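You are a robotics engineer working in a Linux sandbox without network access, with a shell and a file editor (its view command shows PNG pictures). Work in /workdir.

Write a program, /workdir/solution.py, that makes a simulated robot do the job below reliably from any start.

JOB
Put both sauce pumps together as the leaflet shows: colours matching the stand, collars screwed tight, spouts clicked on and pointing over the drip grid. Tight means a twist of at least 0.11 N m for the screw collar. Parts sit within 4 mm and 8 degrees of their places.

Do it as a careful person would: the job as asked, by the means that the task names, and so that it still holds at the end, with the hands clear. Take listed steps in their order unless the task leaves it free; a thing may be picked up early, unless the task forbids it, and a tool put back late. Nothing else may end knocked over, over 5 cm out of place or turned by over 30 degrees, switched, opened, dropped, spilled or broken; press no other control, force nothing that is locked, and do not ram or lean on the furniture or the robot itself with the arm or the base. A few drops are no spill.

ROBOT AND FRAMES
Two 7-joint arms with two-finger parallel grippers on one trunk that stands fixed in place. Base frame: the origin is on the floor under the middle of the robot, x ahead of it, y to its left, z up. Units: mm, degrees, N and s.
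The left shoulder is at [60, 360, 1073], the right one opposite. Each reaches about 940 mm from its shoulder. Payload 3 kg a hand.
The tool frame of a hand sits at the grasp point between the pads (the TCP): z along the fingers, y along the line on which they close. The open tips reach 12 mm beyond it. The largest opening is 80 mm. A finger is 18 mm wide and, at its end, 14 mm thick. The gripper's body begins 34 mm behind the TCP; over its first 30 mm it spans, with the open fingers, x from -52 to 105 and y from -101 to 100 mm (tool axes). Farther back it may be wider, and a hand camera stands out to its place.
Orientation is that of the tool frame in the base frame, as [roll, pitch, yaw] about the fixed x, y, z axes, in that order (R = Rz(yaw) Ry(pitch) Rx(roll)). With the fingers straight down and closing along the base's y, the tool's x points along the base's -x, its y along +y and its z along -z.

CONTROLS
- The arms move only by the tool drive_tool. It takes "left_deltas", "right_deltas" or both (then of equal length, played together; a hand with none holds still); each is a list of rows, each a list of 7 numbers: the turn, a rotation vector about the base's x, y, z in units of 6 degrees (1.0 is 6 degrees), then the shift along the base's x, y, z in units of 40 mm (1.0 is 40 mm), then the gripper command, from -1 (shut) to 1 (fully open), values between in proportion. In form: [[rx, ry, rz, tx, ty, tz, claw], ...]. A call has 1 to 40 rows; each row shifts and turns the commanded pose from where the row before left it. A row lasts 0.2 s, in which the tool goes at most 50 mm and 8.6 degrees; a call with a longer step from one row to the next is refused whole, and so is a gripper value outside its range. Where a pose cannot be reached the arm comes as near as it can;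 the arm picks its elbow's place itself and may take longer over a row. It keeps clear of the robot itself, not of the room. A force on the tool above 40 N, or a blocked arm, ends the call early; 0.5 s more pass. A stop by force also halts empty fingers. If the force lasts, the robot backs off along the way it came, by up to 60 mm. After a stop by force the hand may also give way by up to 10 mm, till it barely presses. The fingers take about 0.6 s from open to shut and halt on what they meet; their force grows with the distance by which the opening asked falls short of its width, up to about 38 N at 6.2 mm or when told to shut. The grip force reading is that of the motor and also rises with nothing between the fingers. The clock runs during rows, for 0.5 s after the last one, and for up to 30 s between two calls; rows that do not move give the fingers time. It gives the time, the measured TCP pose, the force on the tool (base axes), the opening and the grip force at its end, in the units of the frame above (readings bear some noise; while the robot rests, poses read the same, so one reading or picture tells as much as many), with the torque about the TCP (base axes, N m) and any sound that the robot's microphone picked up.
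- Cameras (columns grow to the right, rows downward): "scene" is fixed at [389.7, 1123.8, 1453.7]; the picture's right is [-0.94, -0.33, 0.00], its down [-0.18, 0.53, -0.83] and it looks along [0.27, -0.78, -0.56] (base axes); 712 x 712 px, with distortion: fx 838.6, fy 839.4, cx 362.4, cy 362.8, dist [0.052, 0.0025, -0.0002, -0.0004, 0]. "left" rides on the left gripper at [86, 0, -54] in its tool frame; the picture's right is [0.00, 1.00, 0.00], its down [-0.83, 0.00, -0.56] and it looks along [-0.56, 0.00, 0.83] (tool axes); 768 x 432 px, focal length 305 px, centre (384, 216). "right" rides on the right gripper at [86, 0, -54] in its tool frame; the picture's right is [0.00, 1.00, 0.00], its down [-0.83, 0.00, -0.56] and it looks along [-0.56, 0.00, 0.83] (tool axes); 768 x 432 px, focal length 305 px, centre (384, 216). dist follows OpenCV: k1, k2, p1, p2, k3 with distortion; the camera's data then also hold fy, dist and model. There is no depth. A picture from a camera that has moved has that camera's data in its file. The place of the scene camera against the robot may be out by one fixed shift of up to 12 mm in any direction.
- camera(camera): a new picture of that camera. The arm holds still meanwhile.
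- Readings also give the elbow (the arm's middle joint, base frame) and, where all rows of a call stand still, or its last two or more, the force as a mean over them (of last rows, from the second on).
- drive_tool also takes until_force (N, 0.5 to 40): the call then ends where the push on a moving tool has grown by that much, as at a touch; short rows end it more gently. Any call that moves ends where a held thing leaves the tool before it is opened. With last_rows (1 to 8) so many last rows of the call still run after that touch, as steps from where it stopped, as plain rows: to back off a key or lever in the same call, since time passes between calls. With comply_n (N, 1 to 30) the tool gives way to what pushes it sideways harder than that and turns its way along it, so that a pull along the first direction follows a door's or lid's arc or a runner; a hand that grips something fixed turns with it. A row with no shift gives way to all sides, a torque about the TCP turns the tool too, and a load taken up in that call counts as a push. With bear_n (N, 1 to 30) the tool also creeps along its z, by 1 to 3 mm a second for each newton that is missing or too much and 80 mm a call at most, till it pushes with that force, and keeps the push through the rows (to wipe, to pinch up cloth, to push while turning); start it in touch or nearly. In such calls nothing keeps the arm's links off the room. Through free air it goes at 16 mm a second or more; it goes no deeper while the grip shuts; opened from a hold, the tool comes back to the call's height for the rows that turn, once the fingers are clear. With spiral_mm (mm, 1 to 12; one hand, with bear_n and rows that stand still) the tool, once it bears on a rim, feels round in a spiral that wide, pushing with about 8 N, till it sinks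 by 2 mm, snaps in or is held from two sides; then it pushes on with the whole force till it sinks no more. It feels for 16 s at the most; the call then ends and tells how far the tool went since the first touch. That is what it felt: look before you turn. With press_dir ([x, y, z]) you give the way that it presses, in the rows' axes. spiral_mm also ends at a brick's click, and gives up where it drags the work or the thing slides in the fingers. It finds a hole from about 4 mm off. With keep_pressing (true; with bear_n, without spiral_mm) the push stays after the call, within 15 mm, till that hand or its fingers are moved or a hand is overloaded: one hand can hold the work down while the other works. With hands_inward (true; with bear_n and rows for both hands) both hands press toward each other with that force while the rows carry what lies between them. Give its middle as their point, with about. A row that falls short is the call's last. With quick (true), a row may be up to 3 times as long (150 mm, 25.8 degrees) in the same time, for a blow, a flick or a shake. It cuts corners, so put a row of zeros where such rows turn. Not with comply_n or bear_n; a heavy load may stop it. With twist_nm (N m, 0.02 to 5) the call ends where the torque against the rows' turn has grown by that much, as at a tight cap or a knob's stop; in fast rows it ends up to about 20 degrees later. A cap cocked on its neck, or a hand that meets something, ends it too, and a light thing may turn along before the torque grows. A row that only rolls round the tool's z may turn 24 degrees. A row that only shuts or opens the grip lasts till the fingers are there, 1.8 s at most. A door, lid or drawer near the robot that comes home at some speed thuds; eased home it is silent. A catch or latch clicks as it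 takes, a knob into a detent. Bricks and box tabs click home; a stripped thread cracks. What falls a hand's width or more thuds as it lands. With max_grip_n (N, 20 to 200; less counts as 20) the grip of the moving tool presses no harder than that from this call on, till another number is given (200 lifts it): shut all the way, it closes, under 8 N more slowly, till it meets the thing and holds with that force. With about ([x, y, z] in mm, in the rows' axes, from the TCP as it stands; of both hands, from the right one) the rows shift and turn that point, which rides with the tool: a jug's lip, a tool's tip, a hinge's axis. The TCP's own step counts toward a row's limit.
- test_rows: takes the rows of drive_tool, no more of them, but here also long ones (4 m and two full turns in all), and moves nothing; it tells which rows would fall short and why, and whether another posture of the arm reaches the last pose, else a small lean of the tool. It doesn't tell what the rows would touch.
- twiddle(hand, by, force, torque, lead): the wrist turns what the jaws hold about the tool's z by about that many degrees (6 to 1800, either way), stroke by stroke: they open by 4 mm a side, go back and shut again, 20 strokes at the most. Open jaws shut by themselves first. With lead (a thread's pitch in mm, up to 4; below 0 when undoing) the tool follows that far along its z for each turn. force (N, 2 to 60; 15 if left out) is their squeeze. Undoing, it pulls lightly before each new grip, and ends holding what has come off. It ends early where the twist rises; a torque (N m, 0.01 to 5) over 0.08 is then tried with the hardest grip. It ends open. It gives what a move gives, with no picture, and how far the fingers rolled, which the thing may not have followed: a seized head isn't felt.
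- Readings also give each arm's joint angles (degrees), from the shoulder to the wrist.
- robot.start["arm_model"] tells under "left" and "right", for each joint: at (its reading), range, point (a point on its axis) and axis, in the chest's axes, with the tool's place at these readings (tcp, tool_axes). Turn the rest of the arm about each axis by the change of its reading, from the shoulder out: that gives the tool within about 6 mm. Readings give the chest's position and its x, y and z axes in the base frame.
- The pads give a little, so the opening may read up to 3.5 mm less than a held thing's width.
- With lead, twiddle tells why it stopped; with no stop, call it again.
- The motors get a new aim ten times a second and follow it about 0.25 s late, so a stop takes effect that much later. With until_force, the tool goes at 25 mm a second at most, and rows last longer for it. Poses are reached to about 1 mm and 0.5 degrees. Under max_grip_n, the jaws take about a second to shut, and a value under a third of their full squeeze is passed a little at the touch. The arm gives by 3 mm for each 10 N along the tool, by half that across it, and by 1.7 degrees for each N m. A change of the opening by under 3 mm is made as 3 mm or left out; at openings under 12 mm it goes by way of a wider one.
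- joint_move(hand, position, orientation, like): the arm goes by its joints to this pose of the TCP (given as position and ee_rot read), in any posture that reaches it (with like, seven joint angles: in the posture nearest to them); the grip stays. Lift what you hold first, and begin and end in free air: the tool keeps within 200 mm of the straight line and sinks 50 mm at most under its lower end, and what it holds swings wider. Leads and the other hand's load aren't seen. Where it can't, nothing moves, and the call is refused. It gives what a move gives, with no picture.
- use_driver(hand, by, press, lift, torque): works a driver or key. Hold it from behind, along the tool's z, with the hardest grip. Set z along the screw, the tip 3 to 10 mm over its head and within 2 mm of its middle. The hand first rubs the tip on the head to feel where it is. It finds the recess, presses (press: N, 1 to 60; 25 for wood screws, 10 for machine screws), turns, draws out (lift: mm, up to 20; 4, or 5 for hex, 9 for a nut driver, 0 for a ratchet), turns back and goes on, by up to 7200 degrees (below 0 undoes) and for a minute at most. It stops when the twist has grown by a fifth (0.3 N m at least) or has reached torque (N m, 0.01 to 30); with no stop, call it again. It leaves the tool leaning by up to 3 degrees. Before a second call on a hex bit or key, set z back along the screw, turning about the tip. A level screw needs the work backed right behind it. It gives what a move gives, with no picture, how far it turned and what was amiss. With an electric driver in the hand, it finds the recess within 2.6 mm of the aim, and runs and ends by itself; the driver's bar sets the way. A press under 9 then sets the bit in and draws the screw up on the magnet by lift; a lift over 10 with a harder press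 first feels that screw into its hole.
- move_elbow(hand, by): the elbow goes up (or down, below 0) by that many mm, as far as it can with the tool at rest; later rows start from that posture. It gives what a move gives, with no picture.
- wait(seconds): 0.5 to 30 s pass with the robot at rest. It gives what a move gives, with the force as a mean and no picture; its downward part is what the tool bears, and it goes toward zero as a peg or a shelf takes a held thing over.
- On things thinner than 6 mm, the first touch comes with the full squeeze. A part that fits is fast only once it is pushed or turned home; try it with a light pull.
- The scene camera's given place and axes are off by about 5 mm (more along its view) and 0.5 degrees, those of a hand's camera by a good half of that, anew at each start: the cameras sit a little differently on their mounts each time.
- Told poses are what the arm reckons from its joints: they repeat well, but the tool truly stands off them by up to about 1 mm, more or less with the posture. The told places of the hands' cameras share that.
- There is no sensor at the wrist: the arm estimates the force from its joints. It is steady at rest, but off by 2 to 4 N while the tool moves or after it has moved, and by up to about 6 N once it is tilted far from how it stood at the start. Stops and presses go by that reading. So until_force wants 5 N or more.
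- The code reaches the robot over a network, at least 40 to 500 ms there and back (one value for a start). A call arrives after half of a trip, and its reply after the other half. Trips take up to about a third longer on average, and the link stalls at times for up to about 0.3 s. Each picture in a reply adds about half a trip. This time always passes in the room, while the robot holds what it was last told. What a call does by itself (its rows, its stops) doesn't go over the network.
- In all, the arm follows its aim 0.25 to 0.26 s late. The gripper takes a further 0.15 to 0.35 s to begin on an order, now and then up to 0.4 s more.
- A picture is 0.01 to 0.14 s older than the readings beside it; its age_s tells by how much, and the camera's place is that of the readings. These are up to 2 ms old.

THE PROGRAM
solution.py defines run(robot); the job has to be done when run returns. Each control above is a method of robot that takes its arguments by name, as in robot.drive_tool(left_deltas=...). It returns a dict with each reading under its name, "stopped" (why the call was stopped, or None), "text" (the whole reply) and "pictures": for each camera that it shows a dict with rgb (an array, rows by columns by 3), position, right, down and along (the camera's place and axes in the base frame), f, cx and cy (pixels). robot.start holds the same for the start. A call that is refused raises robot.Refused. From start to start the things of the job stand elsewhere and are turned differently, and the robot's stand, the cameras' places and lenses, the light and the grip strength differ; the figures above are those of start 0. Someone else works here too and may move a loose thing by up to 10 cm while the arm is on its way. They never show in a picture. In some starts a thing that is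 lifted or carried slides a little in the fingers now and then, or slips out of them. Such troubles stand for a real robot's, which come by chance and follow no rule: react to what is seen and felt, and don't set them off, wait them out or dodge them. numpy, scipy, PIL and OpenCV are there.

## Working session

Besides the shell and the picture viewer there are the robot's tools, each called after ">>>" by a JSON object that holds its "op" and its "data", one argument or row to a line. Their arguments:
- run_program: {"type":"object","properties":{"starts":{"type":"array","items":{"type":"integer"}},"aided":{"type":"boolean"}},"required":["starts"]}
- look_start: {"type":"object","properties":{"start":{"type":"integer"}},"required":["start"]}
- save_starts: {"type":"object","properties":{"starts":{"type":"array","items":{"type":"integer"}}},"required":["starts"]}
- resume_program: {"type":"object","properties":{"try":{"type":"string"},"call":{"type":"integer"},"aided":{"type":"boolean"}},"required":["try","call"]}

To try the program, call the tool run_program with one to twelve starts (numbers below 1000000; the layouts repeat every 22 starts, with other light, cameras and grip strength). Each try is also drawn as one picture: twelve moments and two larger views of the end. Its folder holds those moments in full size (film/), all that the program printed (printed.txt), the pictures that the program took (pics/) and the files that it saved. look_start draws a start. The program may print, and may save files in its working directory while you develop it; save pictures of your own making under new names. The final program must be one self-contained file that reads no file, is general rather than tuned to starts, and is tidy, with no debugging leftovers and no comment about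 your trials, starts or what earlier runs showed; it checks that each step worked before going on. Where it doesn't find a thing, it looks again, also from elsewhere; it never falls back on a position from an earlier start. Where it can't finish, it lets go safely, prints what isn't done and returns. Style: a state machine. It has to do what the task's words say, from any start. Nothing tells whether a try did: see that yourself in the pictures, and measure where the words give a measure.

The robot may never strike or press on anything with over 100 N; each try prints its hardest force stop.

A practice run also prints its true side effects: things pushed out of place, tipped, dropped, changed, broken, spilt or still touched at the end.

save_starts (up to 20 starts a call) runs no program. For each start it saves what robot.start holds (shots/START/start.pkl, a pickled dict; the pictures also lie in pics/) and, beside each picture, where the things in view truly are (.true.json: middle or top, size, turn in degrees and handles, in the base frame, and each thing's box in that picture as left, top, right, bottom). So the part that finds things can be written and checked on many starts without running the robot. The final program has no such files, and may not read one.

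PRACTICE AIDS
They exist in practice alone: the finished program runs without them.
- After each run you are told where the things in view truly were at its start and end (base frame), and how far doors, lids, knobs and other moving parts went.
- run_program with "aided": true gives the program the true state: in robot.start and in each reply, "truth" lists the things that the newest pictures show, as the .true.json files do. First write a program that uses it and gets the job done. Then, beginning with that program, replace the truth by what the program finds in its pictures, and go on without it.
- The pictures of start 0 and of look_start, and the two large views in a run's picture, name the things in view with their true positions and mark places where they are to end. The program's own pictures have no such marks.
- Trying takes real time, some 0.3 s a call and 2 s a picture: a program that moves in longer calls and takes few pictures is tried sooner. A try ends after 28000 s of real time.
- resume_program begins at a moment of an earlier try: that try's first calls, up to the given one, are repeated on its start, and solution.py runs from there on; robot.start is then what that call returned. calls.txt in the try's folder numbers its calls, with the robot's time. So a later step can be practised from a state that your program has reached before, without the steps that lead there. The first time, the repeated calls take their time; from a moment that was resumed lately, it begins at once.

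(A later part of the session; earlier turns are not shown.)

```bash
cd /workdir && cat src/k_job.py
```

```text
# --------------------------------------------------------------------------
# The job, as a state machine: each state is a method that returns the next
# --------------------------------------------------------------------------

SURVEY_HEIGHT = TABLE + 260
SURVEY = {"right": [(620, 100, 0), (620, -100, 0), (620, -300, 0), (770, -250, 0), (740, 0, 0), (700, 80, -90),
                    (750, -100, -90), (750, -290, 90), (740, -60, 90), (760, -120, 180)],
          "left": [(620, 700, 0), (770, 620, 0), (770, 380, 0), (620, 480, 0), (620, 240, 0), (750, 320, 90),
                   (720, 90, 90), (760, 330, -90), (750, 700, -90), (790, 500, 180), (790, 230, 180)]}
BACK_OFF, EMPTY_GAP = 25, 3
AIM_OFFSETS = ((0, 0), (0, 0), (1.6, 0), (-1.6, 0), (0, 1.6), (0, -1.6))
TIGHTENING_HEIGHT, THREAD_PITCH, TIGHTENING_TORQUE = 139, 3, 0.2
LONGEST_STROKE, MOST_TURNS = 120, 5
PRESS_STEP, CLICK_FORCE = 3, 32
MOST_SETBACKS = 14


def backed_off(tool):
    return tool.shifted(-BACK_OFF * tool.axis)


class Job:
    def __init__(self, robot):
        self.arms = {hand: Arm(robot, hand) for hand in HANDS}
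        self.arm = self.arms["left"]
        self.scene = Scene()
        self.steps = [(kind, index) for step in LEAFLET_STEPS for index, kind in enumerate(step)] + [(SPOUTS[0], 0)]
        self.hints, self.stand_lost = {}, False
        self.transfer = None
        self.shunned, self.counts = [], collections.Counter()

    def run(self):
        state = self.survey
        while state:
            if self.counts["setbacks"] > MOST_SETBACKS:
                state = self.give_up
            log("STATE", state.__name__, self.steps[0][0].name if self.steps else "")
            try:
                state = state()
            except Setback as setback:
                print("Setback:", setback)
                log("SETBACK", setback)
                self.counts["setbacks"] += 1
                state = self.recover

    # ----- looking

    @property
    def kind(self):
        return self.steps[0][0]

    @property
    def pump(self):
        return self.scene.pumps[self.steps[0][1]]

    def surroundings(self, without=None):
        return Surroundings(self.scene.things(without))

    def use(self, hand):
        """Makes the hand the working one, with the other out of its way."""
        if self.arm.hand != hand:
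            self.arm.park(self.surroundings())
        self.arm = self.arms[hand]

    def views_from(self, poses):
        surroundings, views = self.surroundings(), []
        for pose in poses:
            self.arm.travel(pose, surroundings)
            if self.arm.opening < WIDE_OPEN and not self.arm.load:
                self.arm.grip(WIDE_OPEN)
            views.append(self.arm.look())
        return views

    def sweep(self):
        """Pictures of the whole table, from stations that shift a little after each setback."""
        views = []
        shift = RANDOM.uniform(-30, 10, 3) * min(self.counts["setbacks"], 1)
        for hand, stations in SURVEY.items():
            self.use(hand)
            views += self.views_from(Pose(shift + (x, y, SURVEY_HEIGHT), turn(Z, yaw) @ DOWN) for x, y, yaw in stations)
        return views

    def look_at(self, target, distance, count, overhead=False):
        if not self.arm.load:
            self.use(nearest_hand(target))
        poses = viewpoints(self.arm, target, distance, count, self.surroundings(), overhead)
        return self.views_from(poses)

    def search_near(self, kind, places):
        for place in places:
            if self.scene.missing(kind):
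                self.scene.find(kind, self.look_at(np.append(place[:2], MAT), 290, 4), place)

    def watch_stand(self, views):
        if not self.scene.track(views, [self.arm.load.part] if self.arm.load else []):
            self.stand_lost = True
            raise Setback("the stand is no longer where it was")

    def lose(self, part, reason, *places):
        """Forgets where a part is, so that it will be sought near the places and its last one."""
        self.scene.forget(part)
        self.hints[part.kind] = [*places, part.middle]
        raise Setback(f"the {part.kind.name} {reason}")

    def doubt(self, part):
        self.counts["doubts"] = (self.counts["doubts"] + 1) % 3
        if not self.counts["doubts"]:
            self.lose(part, "is not in its place")
        raise Setback(f"the {part.kind.name} is not clearly seen in its place")

    # ----- holding

    def grasp(self, part, grip, tool, opening):
        """Comes down on a part, correcting the aim by two pictures, and closes the fingers on it."""
        arm, surroundings = self.arm, self.surroundings(without=part)

        def aim():
            if not self.scene.refine(part, views):
                self.lose(part, "is no longer where it was")
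            return surroundings.lifted(part.pose @ grip.pose, opening, grip.slack)

        part.pose = tool @ grip.pose.inverse()
        views = self.views_from([tool.shifted(hover_rise(part.kind, part.pose) * Z)])
        tool, arm.opening = aim(), opening
        arm.move(backed_off(tool).shifted(22 * Z))
        views.append(arm.look())
        tool = aim()
        if not (arm.approach(backed_off(tool)) and arm.approach(tool.shifted(-6 * tool.axis)) and arm.approach(tool)):
            self.miss(part, opening, "could not be reached")
        arm.grip(0, 200 if part.kind in (COLLARS, *SPOUTS) else 25)
        log("closed", arm.gap, grip.width)
        if arm.gap < EMPTY_GAP or not (grip.rough or -4.5 < arm.gap - grip.width < 2.5):
            self.miss(part, opening, "was not gripped as planned")
        self.scene.forget(part)
        arm.load = Load(part, grip, arm.pose, arm.gap)

    def miss(self, part, opening, reason):
        self.shunned.append((self.arm.hand, self.arm.pose.R))
        self.withdraw(opening)
        self.lose(part, reason)

    def withdraw(self, opening):
        self.arm.grip(max(opening, self.arm.gap + 6))
        self.arm.load = None
        self.arm.move(backed_off(self.arm.pose), step=6)
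        self.arm.slide(25 * Z)

    def set_down(self):
        self.arm.lower([-200 * Z])
        self.withdraw(self.arm.gap + 12)

    def feel_load(self):
        """Checks by the fingers' gap that the part is still held. One lost over its pump may have fallen into place."""
        arm, load, part = self.arm, self.arm.load, self.arm.load.part
        last, part.pose = part.middle, arm.pose @ load.held
        if arm.slipped or abs(arm.gap - load.gap) > 2:
            arm.slide(np.zeros(3))
            arm.slipped = False
        load.unsure |= abs(arm.gap - load.gap) > 5
        if arm.gap < EMPTY_GAP:
            arm.load = None
            if part.kind is self.kind and np.linalg.norm((last - self.pump.seat(0).p)[:2]) < 20:
                part.pose = self.upright(part.pose, self.pump.seat(part.kind.release))
                self.pump.parts[part.kind] = part
                raise Setback(f"the {part.kind.name} slipped out of the fingers over its pump")
            legs = round(np.linalg.norm((part.middle - last)[:2]) / 200)
            self.lose(part, "slipped out of the fingers", *np.linspace(last, part.middle, legs + 1)[:-1])

    def see_load(self):
        """Takes a picture and follows in it how the part sits between the fingers."""
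        self.feel_load()
        load, view = self.arm.load, self.arm.look()
        if not (load.unsure or load.part.kind is BALLS):
            load.follow(view, self.scene.things())
        load.part.pose = view.tool @ load.held
        log("load", load.part, view.gap, view)
        return view

    def cheapest(self, choices):
        """Of several holds, the one that the working hand makes most easily, if it can make any."""
        possible = [holds for holds in choices if np.isfinite(holds.cost(self.arm.hand))]
        return min(possible, key=lambda holds: holds.cost(self.arm.hand), default=None)

    def upright(self, pose, target):
        """The pose at the target's place that stands upright and fits the pump, and is nearest to the given one."""
        rotation = align(pose.axis, Z) @ pose.R
        if self.kind.period:
            fold = 360 / self.kind.period
            rotation = turn(Z, wrap(fold * (heading(target.R[:, 0]) - heading(rotation[:, 0]))) / fold) @ rotation
        return Pose(target.p, rotation)

    def draw_out(self, reason):
        """Lifts the held part straight off its pump. The touch may have turned any but a jar between the pads."""
        foot = (self.arm.pose @ self.arm.load.held).p[2]
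        self.arm.load.unsure |= self.kind not in JARS
        self.counts["misses"] += 1
        self.arm.slide(max(self.pump.seat(self.kind.entry + 30).p[2] - foot, 20) * Z, step=8)
        raise Setback(f"the {self.kind.name} {reason}")

    def click_on(self, spout):
        """Presses the held spout down till its catch snaps, and takes the push off again."""
        arm, pressed = self.arm, 0
        for _ in range(14):
            if arm.snaps or arm.reading("contact_force")[2] > CLICK_FORCE:
                break
            pressed = pressed + PRESS_STEP if arm.slide(-PRESS_STEP * Z, step=1.5) else 0
            log("pressed", pressed, arm.pose.p, arm.reading("contact_force"), arm.snaps, arm.reply["stopped"])
        arm.slide(pressed * Z, step=4)
        spout.fast = arm.snaps > 0

    # ----- states

    def survey(self):
        views = self.sweep()
        self.scene.furnish(views)
        for kind in SEARCH_ORDER:
            doubtful = self.scene.find(kind, views)
            if self.scene.missing(kind):
                self.hints[kind] = doubtful
        return self.choose

    def search(self):
        """Seeks missing parts near the likely places, else over the whole table."""
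        kind, places = self.hints.popitem()
        self.search_near(kind, places)
        if self.scene.missing(kind):
            self.counts["setbacks"] += 2
            self.search_near(kind, self.scene.find(kind, self.sweep()))
        return self.choose

    def seek_stand(self):
        if not self.scene.find_stand(self.look_at(self.scene.stand.middle, 340, 4)):
            raise Setback("the stand is not to be seen")
        self.stand_lost = False
        return self.recover

    def choose(self):
        scene = self.scene
        if self.hints:
            return self.search
        if not self.steps:
            return self.finish
        if self.kind in self.pump.parts:
            return self.inspect_bore if self.kind.hidden else self.inspect
        parts = [part for part in scene.loose if part.kind is self.kind]
        if not parts:
            self.pump.parts[self.kind] = Part(self.kind, self.pump.seat(self.kind.release))
            raise Setback(f"no {self.kind.name} is to be found on the table; one may sit on the pump")
        self.transfer = scene.next_transfer(parts, self.pump, self.shunned)
        if self.transfer is None:
            self.lose(parts[0], "can't be taken where it lies")
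        log("plan", self.transfer.part, self.transfer.hand, self.transfer.cost, self.transfer.grip.pose.p, angle_between(-self.transfer.grip.pose.axis, Z), angle_between(-self.transfer.tool.axis, Z), self.transfer.grip.rough and "ROUGH", self.transfer.opening, self.transfer.stopover and self.transfer.stopover.p)
        return self.pick

    def pick(self):
        _, part, hand, grip, tool, opening, stopover = self.transfer
        self.use(hand)
        self.grasp(part, grip, tool, opening)
        self.see_load()
        rise = hover_rise(part.kind, part.pose)
        for shift, step in ((12, 6), (rise - 12, 18)):
            self.arm.slide(shift * Z, step=step)
            self.feel_load()
        return self.put_aside if stopover else self.fit_part

    def put_aside(self):
        arm, load, part, surroundings = self.arm, self.arm.load, self.transfer.part, self.surroundings()
        self.counts["setbacks"] += 0.5
        planned, self.transfer = self.transfer.stopover, self.transfer._replace(stopover=None)

        def best_of(poses):
            return self.cheapest([Holds(part.kind, [load.grip], pose, surroundings) for pose in poses if pose])

        holds = best_of([planned]) or best_of(stopovers(part, rests_for(part, False), surroundings, self.scene.table))
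        unsure = load.unsure or not holds or self.counts["carries"]
        holds = holds or best_of(stopovers(part, [part.pose.R], surroundings, self.scene.table))
        if not holds:
            raise Setback(f"the {part.kind.name} can't be put down anywhere")
        tool, opening = holds.choice(arm.hand)
        rest = tool @ load.held
        arm.travel(tool.shifted(hover_rise(part.kind, rest) * Z), surroundings)
        for height in (30, 6):
            self.see_load()
            if not arm.approach(rest.shifted(height * Z) @ load.held.inverse()):
                break
        else:
            arm.slide(-14 * Z, step=3, until_force=TOUCH_FORCE)
        self.feel_load()
        log("put down", part.pose.p - rest.p, arm.reading("contact_force"), arm.reply["stopped"])
        self.withdraw(opening)
        if unsure:
            self.hints[part.kind] = [part.middle]
        else:
            part.settle(self.scene.ground())
            self.scene.loose.append(part)
        return self.choose

    def fit_part(self):
        arm, load, part, kind, pump = self.arm, self.arm.load, self.transfer.part, self.kind, self.pump
        surroundings = self.surroundings()
        holds = self.cheapest(seatings(kind, [load.grip], pump.seat(kind.release), surroundings))
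        if load.unsure or not holds:
            return self.put_aside
        tool, opening = holds.choice(arm.hand)
        swivel = pump.seat(kind.release).inverse() @ holds.pose
        aside = turn(Z, heading(tool.R[:, 1]) - 90)[:, :2] @ AIM_OFFSETS[self.counts["misses"] % len(AIM_OFFSETS)]
        arm.travel(tool.shifted(hover_rise(kind, holds.pose) * Z), surroundings)
        for height in (28, 10, 3):
            self.watch_stand([self.see_load()])
            if load.unsure:
                raise Setback(f"the {kind.name} has turned between the fingers")
            target = self.upright(part.pose, pump.mouth(kind.entry + height).shifted(aside) @ swivel)
            target = target @ load.held.inverse()
            if not arm.approach(target) and arm.pose.p[2] > target.p[2] + 4:
                self.draw_out("met something on its way in")
        self.feel_load()
        arm.snaps = 0
        arm.lower(np.diff(pump.way_in(kind), axis=0))
        self.feel_load()
        short = part.pose.p[2] - pump.seat(kind.release).p[2]
        log("inserted", short, arm.reading("contact_force"), arm.reply["stopped"])
        if short > (8 if kind in JARS else 2.5):
            self.draw_out("did not go in")
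        if kind in SPOUTS:
            self.click_on(part)
        self.withdraw(opening)
        pump.parts[kind] = part
        return self.choose

    def inspect_bore(self):
        kind, pump = self.kind, self.pump
        views = self.look_at(top_of(pump.parts[BARRELS]), 125 + 10 * self.counts["doubts"], 1, overhead=True)
        self.watch_stand(views)
        if not any(pump.shows_in_bore(kind, view) for view in views):
            self.doubt(pump.parts[kind])
        return self.advance

    def inspect(self):
        kind, pump = self.kind, self.pump
        part = pump.parts[kind]
        views = self.look_at(top_of(part), 170, 2 + self.counts["doubts"])
        self.watch_stand(views)
        checked = [pump.parts[BARRELS], part] if kind is COLLARS else [part]
        if not all(self.scene.seated(each, pump, views) for each in checked):
            self.doubt(part)
        if kind is COLLARS and not (part.fast and pump.height_of(part) < kind.home + 3):
            return self.tighten
        tries = self.counts["adjustments"]
        if kind in SPOUTS and (abs(pump.spout_error(part)) > 3 + tries or not (part.fast or tries)):
            return self.adjust_spout
        return self.advance

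    def tighten(self):
        """Screws the collar down till the twist rises; one that has jammed high up is first undone.

        A leaning hand makes short strokes, as long ones would lever the barrel out of its jar."""
        pump, collar, place = self.pump, self.pump.parts[COLLARS], self.pump.seat(TIGHTENING_HEIGHT).p
        self.counts["setbacks"] += 2
        self.use(nearest_hand(place))
        arm, tool = self.arm, upright_tool(self.arm.hand, place)
        self.watch_stand(self.views_from([tool.shifted(-55 * tool.axis)]))
        stroke = LONGEST_STROKE / max(round(angle_between(tool.axis, -Z)), 1)
        undoing = int(collar.fast) * (1 + (COLLARS.release - pump.height_of(collar)) / THREAD_PITCH)
        collar.fast = False
        for degrees in [-stroke] * round(undoing * 360 / stroke) + [stroke] * round(MOST_TURNS * 360 / stroke):
            arm.opening = 52
            if not arm.approach(Pose(pump.seat(TIGHTENING_HEIGHT).p, tool.R @ turn(Z, -degrees / 2))):
                raise Setback("the collar could not be reached")
            torque = TIGHTENING_TORQUE if degrees > 0 else 2 * TIGHTENING_TORQUE
            collar.fast = arm.twiddle(degrees, torque, THREAD_PITCH) and degrees > 0
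            log("twiddle", arm.pose.p - place, angle_between(arm.pose.axis, -Z), arm.joints, arm.gap, [line for line in arm.reply["text"].split("\n") if not line.startswith(("left", "right", "chest", "clock"))])
            if collar.fast:
                break
        self.withdraw(52)
        collar.pose, pump.parts[PLUNGERS].pose = pump.seat(COLLARS.home), pump.seat(PLUNGERS.home)
        return self.inspect

    def adjust_spout(self):
        """Takes the spout on its pump again, turns it toward the drip grid and presses it if it has not clicked."""
        pump, spout = self.pump, self.pump.parts[self.kind]
        self.counts["adjustments"] += 1
        self.counts["setbacks"] += 1
        self.use(nearest_hand(top_of(spout)))
        arm, by = self.arm, float(np.clip(pump.spout_error(spout), -95, 95))
        tool = turning_grip(arm.hand, spout.pose, by)
        self.watch_stand(self.views_from([tool.shifted(-55 * tool.axis)]))
        arm.opening = 46
        if not arm.approach(Pose(spout.pose(SPOUT_GRIP_HEIGHT * Z), tool.R)):
            raise Setback(f"the {self.kind.name} could not be reached")
        arm.grip(0, 200)
        arm.slide(np.zeros(3), -by * arm.pose.axis)
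        spout.pose = spout.pose.turned(turn(Z, by), spout.pose.p)
        arm.snaps = int(spout.fast)
        self.click_on(spout)
        self.withdraw(46)
        return self.inspect

    def advance(self):
        self.steps.pop(0)
        self.shunned.clear()
        self.counts.clear()
        return self.choose

    def recover(self):
        if self.arm.load:
            self.feel_load()
        if self.stand_lost:
            return self.seek_stand
        if self.arm.load:
            self.counts["carries"] += 1
            due = self.transfer.part.kind is self.kind and self.counts["carries"] % 4
            return self.fit_part if due else self.put_aside
        return self.choose if self.scene.stand else self.survey

    def give_up(self):
        """Puts down what is held, on free ground if that can be reached, and tells what is left to do."""
        for let_go in (self.put_aside, self.set_down):
            with contextlib.suppress(Setback):
                if self.arm.load:
                    let_go()
        with contextlib.suppress(Setback):
            self.arm.park(self.surroundings())
        left = dict.fromkeys(f"{kind.name} ({PUMP_NAMES[index]} pump)" for kind, index in self.steps)
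        print("Not done:", ", ".join(left) or "parking the arms")

    def finish(self):
        self.arm.park(self.surroundings())
        print("Both pumps are put together.")


def run(robot):
    Job(robot).run()
```

```bash
cd /workdir && cat src/i_scene.py
```

```text
# --------------------------------------------------------------------------
# What the robot knows of the table
# --------------------------------------------------------------------------

PUMP_NAMES = ("sesame oil", "soy sauce")
GUIDE_HEIGHT = 130
SEARCH_RANGE = 180
LEAST_SUPPORT_AND_LIKENESS = {BARRELS: (0.5, 0.12), BALLS: (0.33, 0.42), SPRINGS: (0.58, 0.27), PLUNGERS: (0.58, 0.08)}
BORE_SHADES = {BALLS: (48, 4, 0.42), SPRINGS: (85, 6, 0.56)}


class Part(Thing):
    def __init__(self, kind, pose):
        super().__init__(kind.shape, pose)
        self.kind = kind
        self.fast = False

    def taking_cost(self, obstacles):
        holds = Holds(self.kind, self.kind.grips, self.pose, Surroundings(obstacles))
        return (holds.best + [grip.cost for grip in self.kind.grips]).min()

    def settle(self, ground):
        """Sets a part that all but rests on the ground exactly so; tells whether it stands upright there."""
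        def lowest(pose):
            corners = pose(self.shape.corners)
            heights = corners[:, 2] - ground.under(corners[:, None] + circle(0 * Z, Z, 3, 2)[:, :3]).min(1)
            return corners[heights.argmin()], heights.min()

        up = Z if self.pose.axis[2] > 0 or self.kind is BALLS else -Z
        upright = self.pose.turned(align(self.pose.axis, up), self.middle)
        if self.kind is BALLS:
            self.pose = upright
        if np.radians(angle_between(self.pose.axis, up)) * self.shape.radius < 2 and abs(lowest(upright)[1]) < 2.5:
            self.pose = upright.shifted(-lowest(upright)[1] * Z)
            return True
        for _ in range(5):
            (corner, height), bulk, gyration = lowest(self.pose), self.pose(self.kind.look.bulk), self.shape.radius / 2
            lever = np.cross(corner - bulk, Z) / gyration * (height < 0)
            rise = -height / (1 + lever @ lever) * (-5 < height < 3.5)
            self.pose = self.pose.turned(turn(lever, np.degrees(rise / gyration)), bulk).shifted(rise * Z)
        return False


class Load:
    """A part between the fingers. Its slides are followed against the last picture that showed it well."""

    def __init__(self, part, grip, tool, gap):
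        held = tool.inverse() @ part.pose
        pinch = held @ grip.pose
        self.part, self.planned, self.gap, self.unsure = part, grip, gap, grip.rough
        self.held = self.seen = held.turned(align(pinch.R[:, 1], Y), pinch.p).shifted(-pinch.p[1] * Y)
        self.reference, self.support = None, 0.0

    @property
    def grip(self):
        return self.planned._replace(pose=self.held.inverse())

    def follow(self, view, others):
        """Follows the part in a new picture; the hold is unsure once the part has swung or is lost to sight."""
        shape, pose = self.part.shape, view.tool @ self.seen
        pivot = Pose(pose.local(view.tool.p) * Z, turn(Z, heading(view.tool.R[:, 1] @ pose.R) - 90))
        if self.reference is None:
            self.refer_to(view, best_fit(shape, [pose], (1, 0.7, 1, 0.5, 1.5, 1), pivot, [view], others))
            return
        now = edge_support(Thing(shape, pose), [view], others)
        if now > 0.8 * self.support:
            return
        best = self.likeliest_slide(view, others, pivot, far=now < 0.6 * self.support)
        moved = view.tool.inverse() @ best.pose
        earlier = edge_support(Thing(shape, self.reference.tool @ moved), [self.reference], [])
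        log("follow", self.support, now, earlier, best.support, best.middle - pose(shape.middle), rotation_vector(best.pose.R @ pose.R.T))
        if best.support > max(now + 0.15, earlier + 0.15, 0.85 * self.support, 0.5):
            log("SLID")
            self.held = moved @ self.seen.inverse() @ self.held
            self.unsure = angle_between(self.held.R[2], self.planned.pose.axis) > 8
            self.refer_to(view, best)
        elif now < 0.4 * self.support:
            log("LOST")
            self.unsure = True

    def likeliest_slide(self, view, others, pivot, far):
        """The part as its weight has made it drop or swing between the pads; the simpler slides are preferred."""
        pose, closing = view.tool @ self.seen, view.tool.R[:, 1]
        ups = np.linspace(Z, view.tool.R @ self.reference.tool.R[2], 3)
        downs = unit(np.outer(ups @ closing, closing) - ups)[:1 if angle_between(ups[0], ups[-1]) < 15 else 3]

        def search(angles, drops, spread):
            poses = [pose.turned(turn(closing, angle), pose(pivot.p)).shifted(drop * down)
                     for angle, drop in grid(angles, drops) for down in downs[:3 if drop else 1]]
            return best_fit(self.part.shape, poses, spread, pivot, [view], others)

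        fits = [search([0], range(17), (0.5, 0.3, 1, 0.3, 0.5, 2)),
                search(range(-8, 9, 2), [0], (0.7, 0.3, 0.7, 0.3, 2, 2)),
                search(range(-8, 9, 2), range(0, 17, 2), (1, 0.3, 2, 0.3, 3, 2))]
        if far:
            lever = pose.R @ (self.part.kind.look.bulk - pivot.p)
            hanging = np.degrees(np.arctan2(np.cross(lever, downs) @ closing, downs @ lever))
            swings = [angle for angle in range(-48, 49, 6) if min(0, *hanging) <= angle <= max(0, *hanging)]
            fits.append(max((search(span(1.5, angle), (0, 3, 6), (2, 0.3, 2, 0.3, 3, 2)) for angle in swings),
                            key=Thing.merit))
        return fits[np.argmax([each.support - 0.04 * min(i, 2) for i, each in enumerate(fits)])]

    def refer_to(self, view, thing):
        self.reference, self.seen, self.support = view, view.tool.inverse() @ thing.pose, thing.support


class Pump:
    def __init__(self, stand, x):
        self.stand, self.x = stand, x
        self.parts = {}

    def shown(self):
        return [part for part in self.parts.values() if not part.kind.hidden]

    def seat(self, height):
        """The upright pose at this height on the pump's axis, as its barrel, its jar or its pocket gives it."""
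        pocket = self.stand.pose @ Pose((self.x, POCKET_Y, height))
        for part in [self.parts[kind] for kind in (BARRELS, *JARS) if kind in self.parts][:1]:
            yaw = wrap(2 * heading(part.pose.R[:, 0] @ pocket.R)) / 2
            return Pose((*top_of(part)[:2], pocket.p[2]), turn(Z, yaw) @ pocket.R)
        return pocket

    def mouth(self, height):
        """Like the seat, but above the plunger's stem once that stands there, since it may lean."""
        seat = self.seat(height)
        if PLUNGERS in self.parts:
            seat.p[:2] = top_of(self.parts[PLUNGERS])[:2]
        return seat

    def way_in(self, kind):
        """The way of a part's foot from just over the mouth till it is let go or must have touched."""
        depth = kind.entry - kind.release
        if PLUNGERS in self.parts:
            return [self.mouth(kind.entry + 3).p, self.mouth(kind.entry - 0.45 * depth).p,
                    self.seat(kind.entry - 0.85 * depth).p, self.seat(kind.release - 5).p]
        return [self.seat(kind.entry + 3).p, self.seat(kind.release - (0 if kind.hidden else 5)).p]

    def leaning_plunger(self, views, others):
        """The plunger as it leans with its play: about its head or, once that is on, about the collar's hole."""
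        most, height = (3.8, GUIDE_HEIGHT) if COLLARS in self.parts else (6.4, PLUNGERS.home + 8)
        seat, pivot = self.seat(PLUNGERS.home), Pose((height - PLUNGERS.home) * Z)
        leans = [turn(lean, most / 4.2) for lean in grid(range(-4, 5), range(-4, 5), [0]) if lean @ lean < 18]
        return best_fit(PLUNGER_BY_TIP, [seat.turned(lean, seat(pivot.p)) for lean in leans],
                        (0.5, 0.5, 0.3, 2, 2, 0.01), pivot, views, others)

    def pointing_spout(self, views, others):
        """The spout, whichever way it points. Its weight makes the plunger lean toward the nozzle."""
        lean = Pose().turned(turn(X, 2.8), (GUIDE_HEIGHT - SPOUTS[0].home) * Z)
        sectors = [[self.seat(SPOUTS[0].home + rise) @ Pose(rotation=turn(Z, first + yaw)) @ lean
                    for rise, yaw in grid((0, 3), range(0, 30, 3))] for first in range(0, 360, 30)]
        return max((best_fit(SPOUT, poses, (1.5, 1.5, 1.5, 2, 2, 3), Pose(), views, others) for poses in sectors),
                   key=Thing.merit)

    def shows_in_bore(self, kind, view):
        """Whether the bore's middle is as light, against its wall, as it is with the ball or the spring in it."""
        def brightness(height, radii):
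            points = np.vstack([circle(height * Z, Z, radius, 0.7)[:, :3] for radius in radii])
            tones = view.read(view.tones, view.project(self.parts[BARRELS].pose(points)))
            return np.exp(2 * np.log(tones.mean(1)).mean())

        height, radius, least = BORE_SHADES[kind]
        shade = brightness(height, range(1, radius + 1)) / brightness(92, [9.7])
        log("bore", kind.name, shade, view)
        return shade > least

    def height_of(self, part):
        return part.pose.p[2] - self.stand.pose.p[2]

    def spout_error(self, spout):
        """By how many degrees the spout has to be turned to point over the drip grid."""
        return wrap(heading(self.stand.pose.R[:, 0]) - heading(spout.pose.R[:, 0]))


def top_of(part):
    return part.pose(part.shape.corners[:, 2].max() * Z)


class Scene:
    def __init__(self):
        self.table = self.stand = None
        self.racks, self.leaflets, self.pumps, self.loose = [], [], [], []

    def assembly(self):
        """The stand and the parts that show on it."""
        return [self.stand] + [part for pump in self.pumps for part in pump.shown()] if self.stand else []

    def things(self, without=None):
        return [thing for thing in self.racks + self.leaflets + self.assembly() + self.loose if thing is not without]

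    def forget(self, part):
        self.loose = [other for other in self.loose if other is not part]
        for pump in self.pumps:
            pump.parts = {kind: other for kind, other in pump.parts.items() if other is not part}

    def ground(self):
        return Relief(self.racks + self.assembly())

    def bounds(self):
        return self.table.min(0)[:2], self.table.max(0)[:2]

    def furnish(self, views):
        """Finds the table, the racks, the stand and the leaflet, and calibrates the cameras on them."""
        self.table = find_table(open_colours(views, []))
        if self.table is None:
            raise Setback("the table is not to be seen")
        pictures = open_colours(views, [], self.table)
        corrections = list({view.mount: None for view in views}) + [view.drift for view in views]
        for _ in range(3):
            racks = [find_rack(pictures, RACK_LOOK, place)
                     for place in likely_places(RACK_LOOK, pictures, *self.bounds(), 2)]
            stands = [recognise(STAND_LOOK, place, pictures, racks, Relief([]))
                      for place in likely_places(STAND_LOOK, pictures, *self.bounds(), 3)]
            found = racks + sorted(stands, key=Thing.merit)[-1:]
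            fit([Freedom([thing], LEVEL) for thing in found], views, found, 3 * (8, 5, 3, 2), corrections)
            log("furniture", [round(edge_support(thing, views, found), 2) for thing in found], [c.pose.p for c in corrections[:2]])
            if len(found) == 3 and min(edge_support(thing, views, found) for thing in found) > 0.55:
                break
        else:
            raise Setback("the racks and the stand are not clearly seen")
        self.racks, self.stand = racks, found[-1]
        self.leaflets = list(filter(None, [find_leaflet(open_colours(views, [self.stand]))]))
        self.pumps = [Pump(self.stand, x) for x in span(POCKET_X)]

    def refine(self, part, views):
        """Fits a loose part to close views, which show a large one's tilt poorly; tells whether they bear it out."""
        others, ground = self.things(without=part), self.ground()
        if views[-1].share_seen(part, others) < (0.9 if part.kind is BALLS else 0.35):
            log("   -> hidden", part, views[-1])
            return True
        if part.kind is BALLS:
            middle, contrast = ball_blob(open_colours(views[-1:], others[len(self.racks):]), part.middle)
            part.pose = part.pose.shifted(middle - part.middle)
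            log("   ->", part, contrast, views[-1])
            return contrast > 0.12
        tilt = 3 if part.shape.radius < 50 else 0.02
        spread = LEVEL if part.settle(ground) else (3, 3, 0.1, tilt, tilt, 4)
        fit([Freedom([part], spread)], views, others, (8, 5, 3))
        poses = [part.pose.shifted(shift) for shift in grid(*[np.linspace(-3, 3, 5)] * 2, [0])]
        part.pose = best_fit(part.shape, poses, spread, Pose(part.shape.middle, part.pose.R.T), views, others).pose
        part.settle(ground)
        support = edge_support(part, views[-1:], others)
        log("   ->", part, support, views[-1].share_seen(part, others), views[-1])
        return support > 0.3 and edge_support(part, views, others) > 0.45

    def track(self, views, carried=()):
        """Fits the stand, then what has play on it, to close views; tells whether they bear it out."""
        things, assembly = self.things() + list(carried), self.assembly()
        poses = [thing.pose for thing in assembly]
        freedom = Freedom(assembly, (3, 3, 0.7, 0.001, 0.001, 1.5))
        freedom.move(np.array([0, 0, TABLE - self.stand.pose.p[2], 0, 0, 0]))
        fit([freedom], views, things, (8, 5, 3, 2))
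        hits = edge_hits(assembly, views, things)
        log("track", self.stand.pose.p, heading(self.stand.pose.R[:, 0]), len(hits), hits.sum() / max(len(hits), 1))
        if len(hits) > 60 and max(hits.mean(), edge_support(self.stand, views, things)) < 0.48:
            for thing, pose in zip(assembly, poses):
                thing.pose = pose
            return False
        for pump in self.pumps:
            if pump.shown():
                fit([Freedom(pump.shown(), (0.7, 0.7, 0.01, 0.001, 0.001, 1))], views, things, (3, 2))
            if PLUNGERS in pump.parts and not any(kind in pump.parts for kind in SPOUTS):
                self.track_plunger(pump, views, things)
        return True

    @staticmethod
    def track_plunger(pump, views, things):
        plunger = pump.parts[PLUNGERS]
        others = [thing for thing in things if thing is not plunger]
        tip = top_of(plunger) + circle(0 * Z, Z, 5, 3)[:, :3]
        if any(view.visible(tip, others).all() for view in views):
            leaning = pump.leaning_plunger(views, others)
            support = edge_support(Thing(leaning.shape, plunger.pose), views, others)
            log("lean", top_of(leaning) - top_of(plunger), leaning.support, support)
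            if leaning.support > max(support, 0.42) + 0.08:
                plunger.pose = leaning.pose

    def seated(self, part, pump, views):
        """Fits a part on its pump to close views; tells whether it sits in its place."""
        kind, things = part.kind, self.things(without=part)
        if kind is PLUNGERS:
            best = pump.leaning_plunger(views, things)
        elif kind in SPOUTS:
            best = pump.pointing_spout(views, things)
        else:
            poses = [part.pose] + [pump.seat(height) for height in np.arange(kind.home, kind.release + 4, 3)]
            best = best_fit(kind.shape, poses, (1.5, 1.5, 1.5, 2, 2, 4), Pose(kind.shape.middle), views, things)
        x, y, height = self.stand.pose.local(best.pose.p) - (pump.x, POCKET_Y, 0)
        log("inspect", Part(kind, best.pose), best.support, np.array([x, y, height]), pump.spout_error(best), *views)
        if best.support < 0.55 or np.hypot(x, y) > 7 or not kind.home - 3.5 < height < kind.release + 3.5:
            return False
        part.pose = best.pose
        return True

    def find_stand(self, views):
        """Finds the stand anew, with all that is on it; tells whether it did."""
        pictures = open_colours(views, self.leaflets, self.table)
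        stands = [recognise(STAND_LOOK, place, pictures, self.racks, Relief([]))
                  for place in likely_places(STAND_LOOK, pictures, *self.bounds(), 3)]
        for stand in sorted(stands, key=Thing.merit)[-1:]:
            motion = stand.pose @ self.stand.pose.inverse()
            for thing in self.assembly():
                thing.pose = motion @ thing.pose
        return self.track(views)

    def foreseen(self, kind):
        """The parts that will stand on the pumps when the kind's turn comes."""
        return [Part(each, pump.seat(each.release)) for step in LEAFLET_STEPS[:kind.step]
                for each, pump in zip(step, self.pumps)]

    def plan(self, part, pump, shunned=(), fitting=True):
        kind, things = part.kind, self.things(without=part)
        now = Surroundings(things)
        later = now if fitting else Surroundings(things + self.foreseen(kind))
        setting = now, pump.seat(kind.release), later, self.table, shunned, fitting
        plan = plan_transfer(part, kind.grips, *setting)
        if np.isfinite(plan.cost):
            return plan
        return plan_transfer(part, kind.grips + best_rough_grips(part, now, shunned), *setting)

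    def plan_aside(self, part, shunned=()):
        pump = self.pumps[LEAFLET_STEPS[part.kind.step].index(part.kind)]
        return self.plan(part, pump, shunned, fitting=False)

    def next_transfer(self, parts, pump, shunned):
        """Frees what the pumps would hem in; else brings one of the parts on; else clears what blocks them."""
        early = [part for part in self.loose
                 if parts[0].kind in JARS and part.kind not in JARS and self.hemmed_in(part)]
        for plans in ((self.plan_aside(part, shunned) for part in early),
                      (self.plan(part, pump, shunned) for part in parts),
                      (self.plan_aside(other, shunned) for part in parts for other in self.blockers(part))):
            possible = [plan for plan in plans if np.isfinite(plan.cost)]
            if possible:
                return min(possible, key=lambda plan: plan.cost)
        return None

    def hemmed_in(self, part):
        """Whether the part's grip will be cramped, or much harder, once the pumps have grown to its step."""
        staying = self.racks + [self.stand] + [other for other in self.loose
                                               if other is not part and other.kind.step >= part.kind.step]
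        later = part.taking_cost(staying + self.foreseen(part.kind))
        return later > min(part.taking_cost(staying) + STOPOVER_COST, CRAMPED_COST)

    def blockers(self, part):
        """The loose parts without any one of which the part could be taken."""
        things = self.things(without=part)
        if np.isfinite(part.taking_cost(things)):
            return []
        return [other for other in self.loose if 0 < np.linalg.norm(other.middle - part.middle) < 200
                and np.isfinite(part.taking_cost([thing for thing in things if thing is not other]))]

    def missing(self, kind):
        """How many parts of the kind are neither fitted nor known to lie on the table."""
        needed = sum(kind is each and kind not in pump.parts
                     for step in LEAFLET_STEPS for each, pump in zip(step, self.pumps))
        return needed - sum(part.kind is kind for part in self.loose)

    def find(self, kind, views, near=None):
        """Looks for the kind's missing parts, all over the table or near a place; gives the doubtful places."""
        ground, (low, high), doubtful = self.ground(), self.bounds(), []
        if near is not None:
            middle = np.clip(near[:2], low, high)
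            low, high = np.maximum(low, middle - SEARCH_RANGE), np.minimum(high, middle + SEARCH_RANGE)
        recogniser = recognise_ball if kind is BALLS else recognise
        for _ in range(3):
            if not self.missing(kind):
                break
            pictures = open_colours(views, self.leaflets + self.assembly() + self.loose, self.table)
            places = likely_places(kind.look, pictures, low, high, self.missing(kind) + (6 if kind is BALLS else 2))
            found, doubtful = [recogniser(kind.look, place, pictures, self.things(), ground) for place in places], []
            for thing in sorted(found, key=Thing.merit, reverse=True):
                if any(np.linalg.norm(thing.middle - part.middle) < 0.7 * kind.shape.radius
                       for part in self.loose if part.kind is kind):
                    continue
                if self.missing(kind) and convincing(kind, thing):
                    self.loose.append(Part(kind, thing.pose))
                    self.loose[-1].settle(ground)
                    log("found", self.loose[-1], thing.support, thing.likeness)
                elif self.missing(kind) and thing.support > 0.15:
                    doubtful.append(thing.middle)
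                    log("hint", kind.name, thing.middle, thing.support, thing.likeness)
        return doubtful[:self.missing(kind) + 1]


def convincing(kind, thing):
    support, likeness = LEAST_SUPPORT_AND_LIKENESS.get(kind, (0.55, 0.17))
    return thing.support >= support and thing.likeness >= likeness
```

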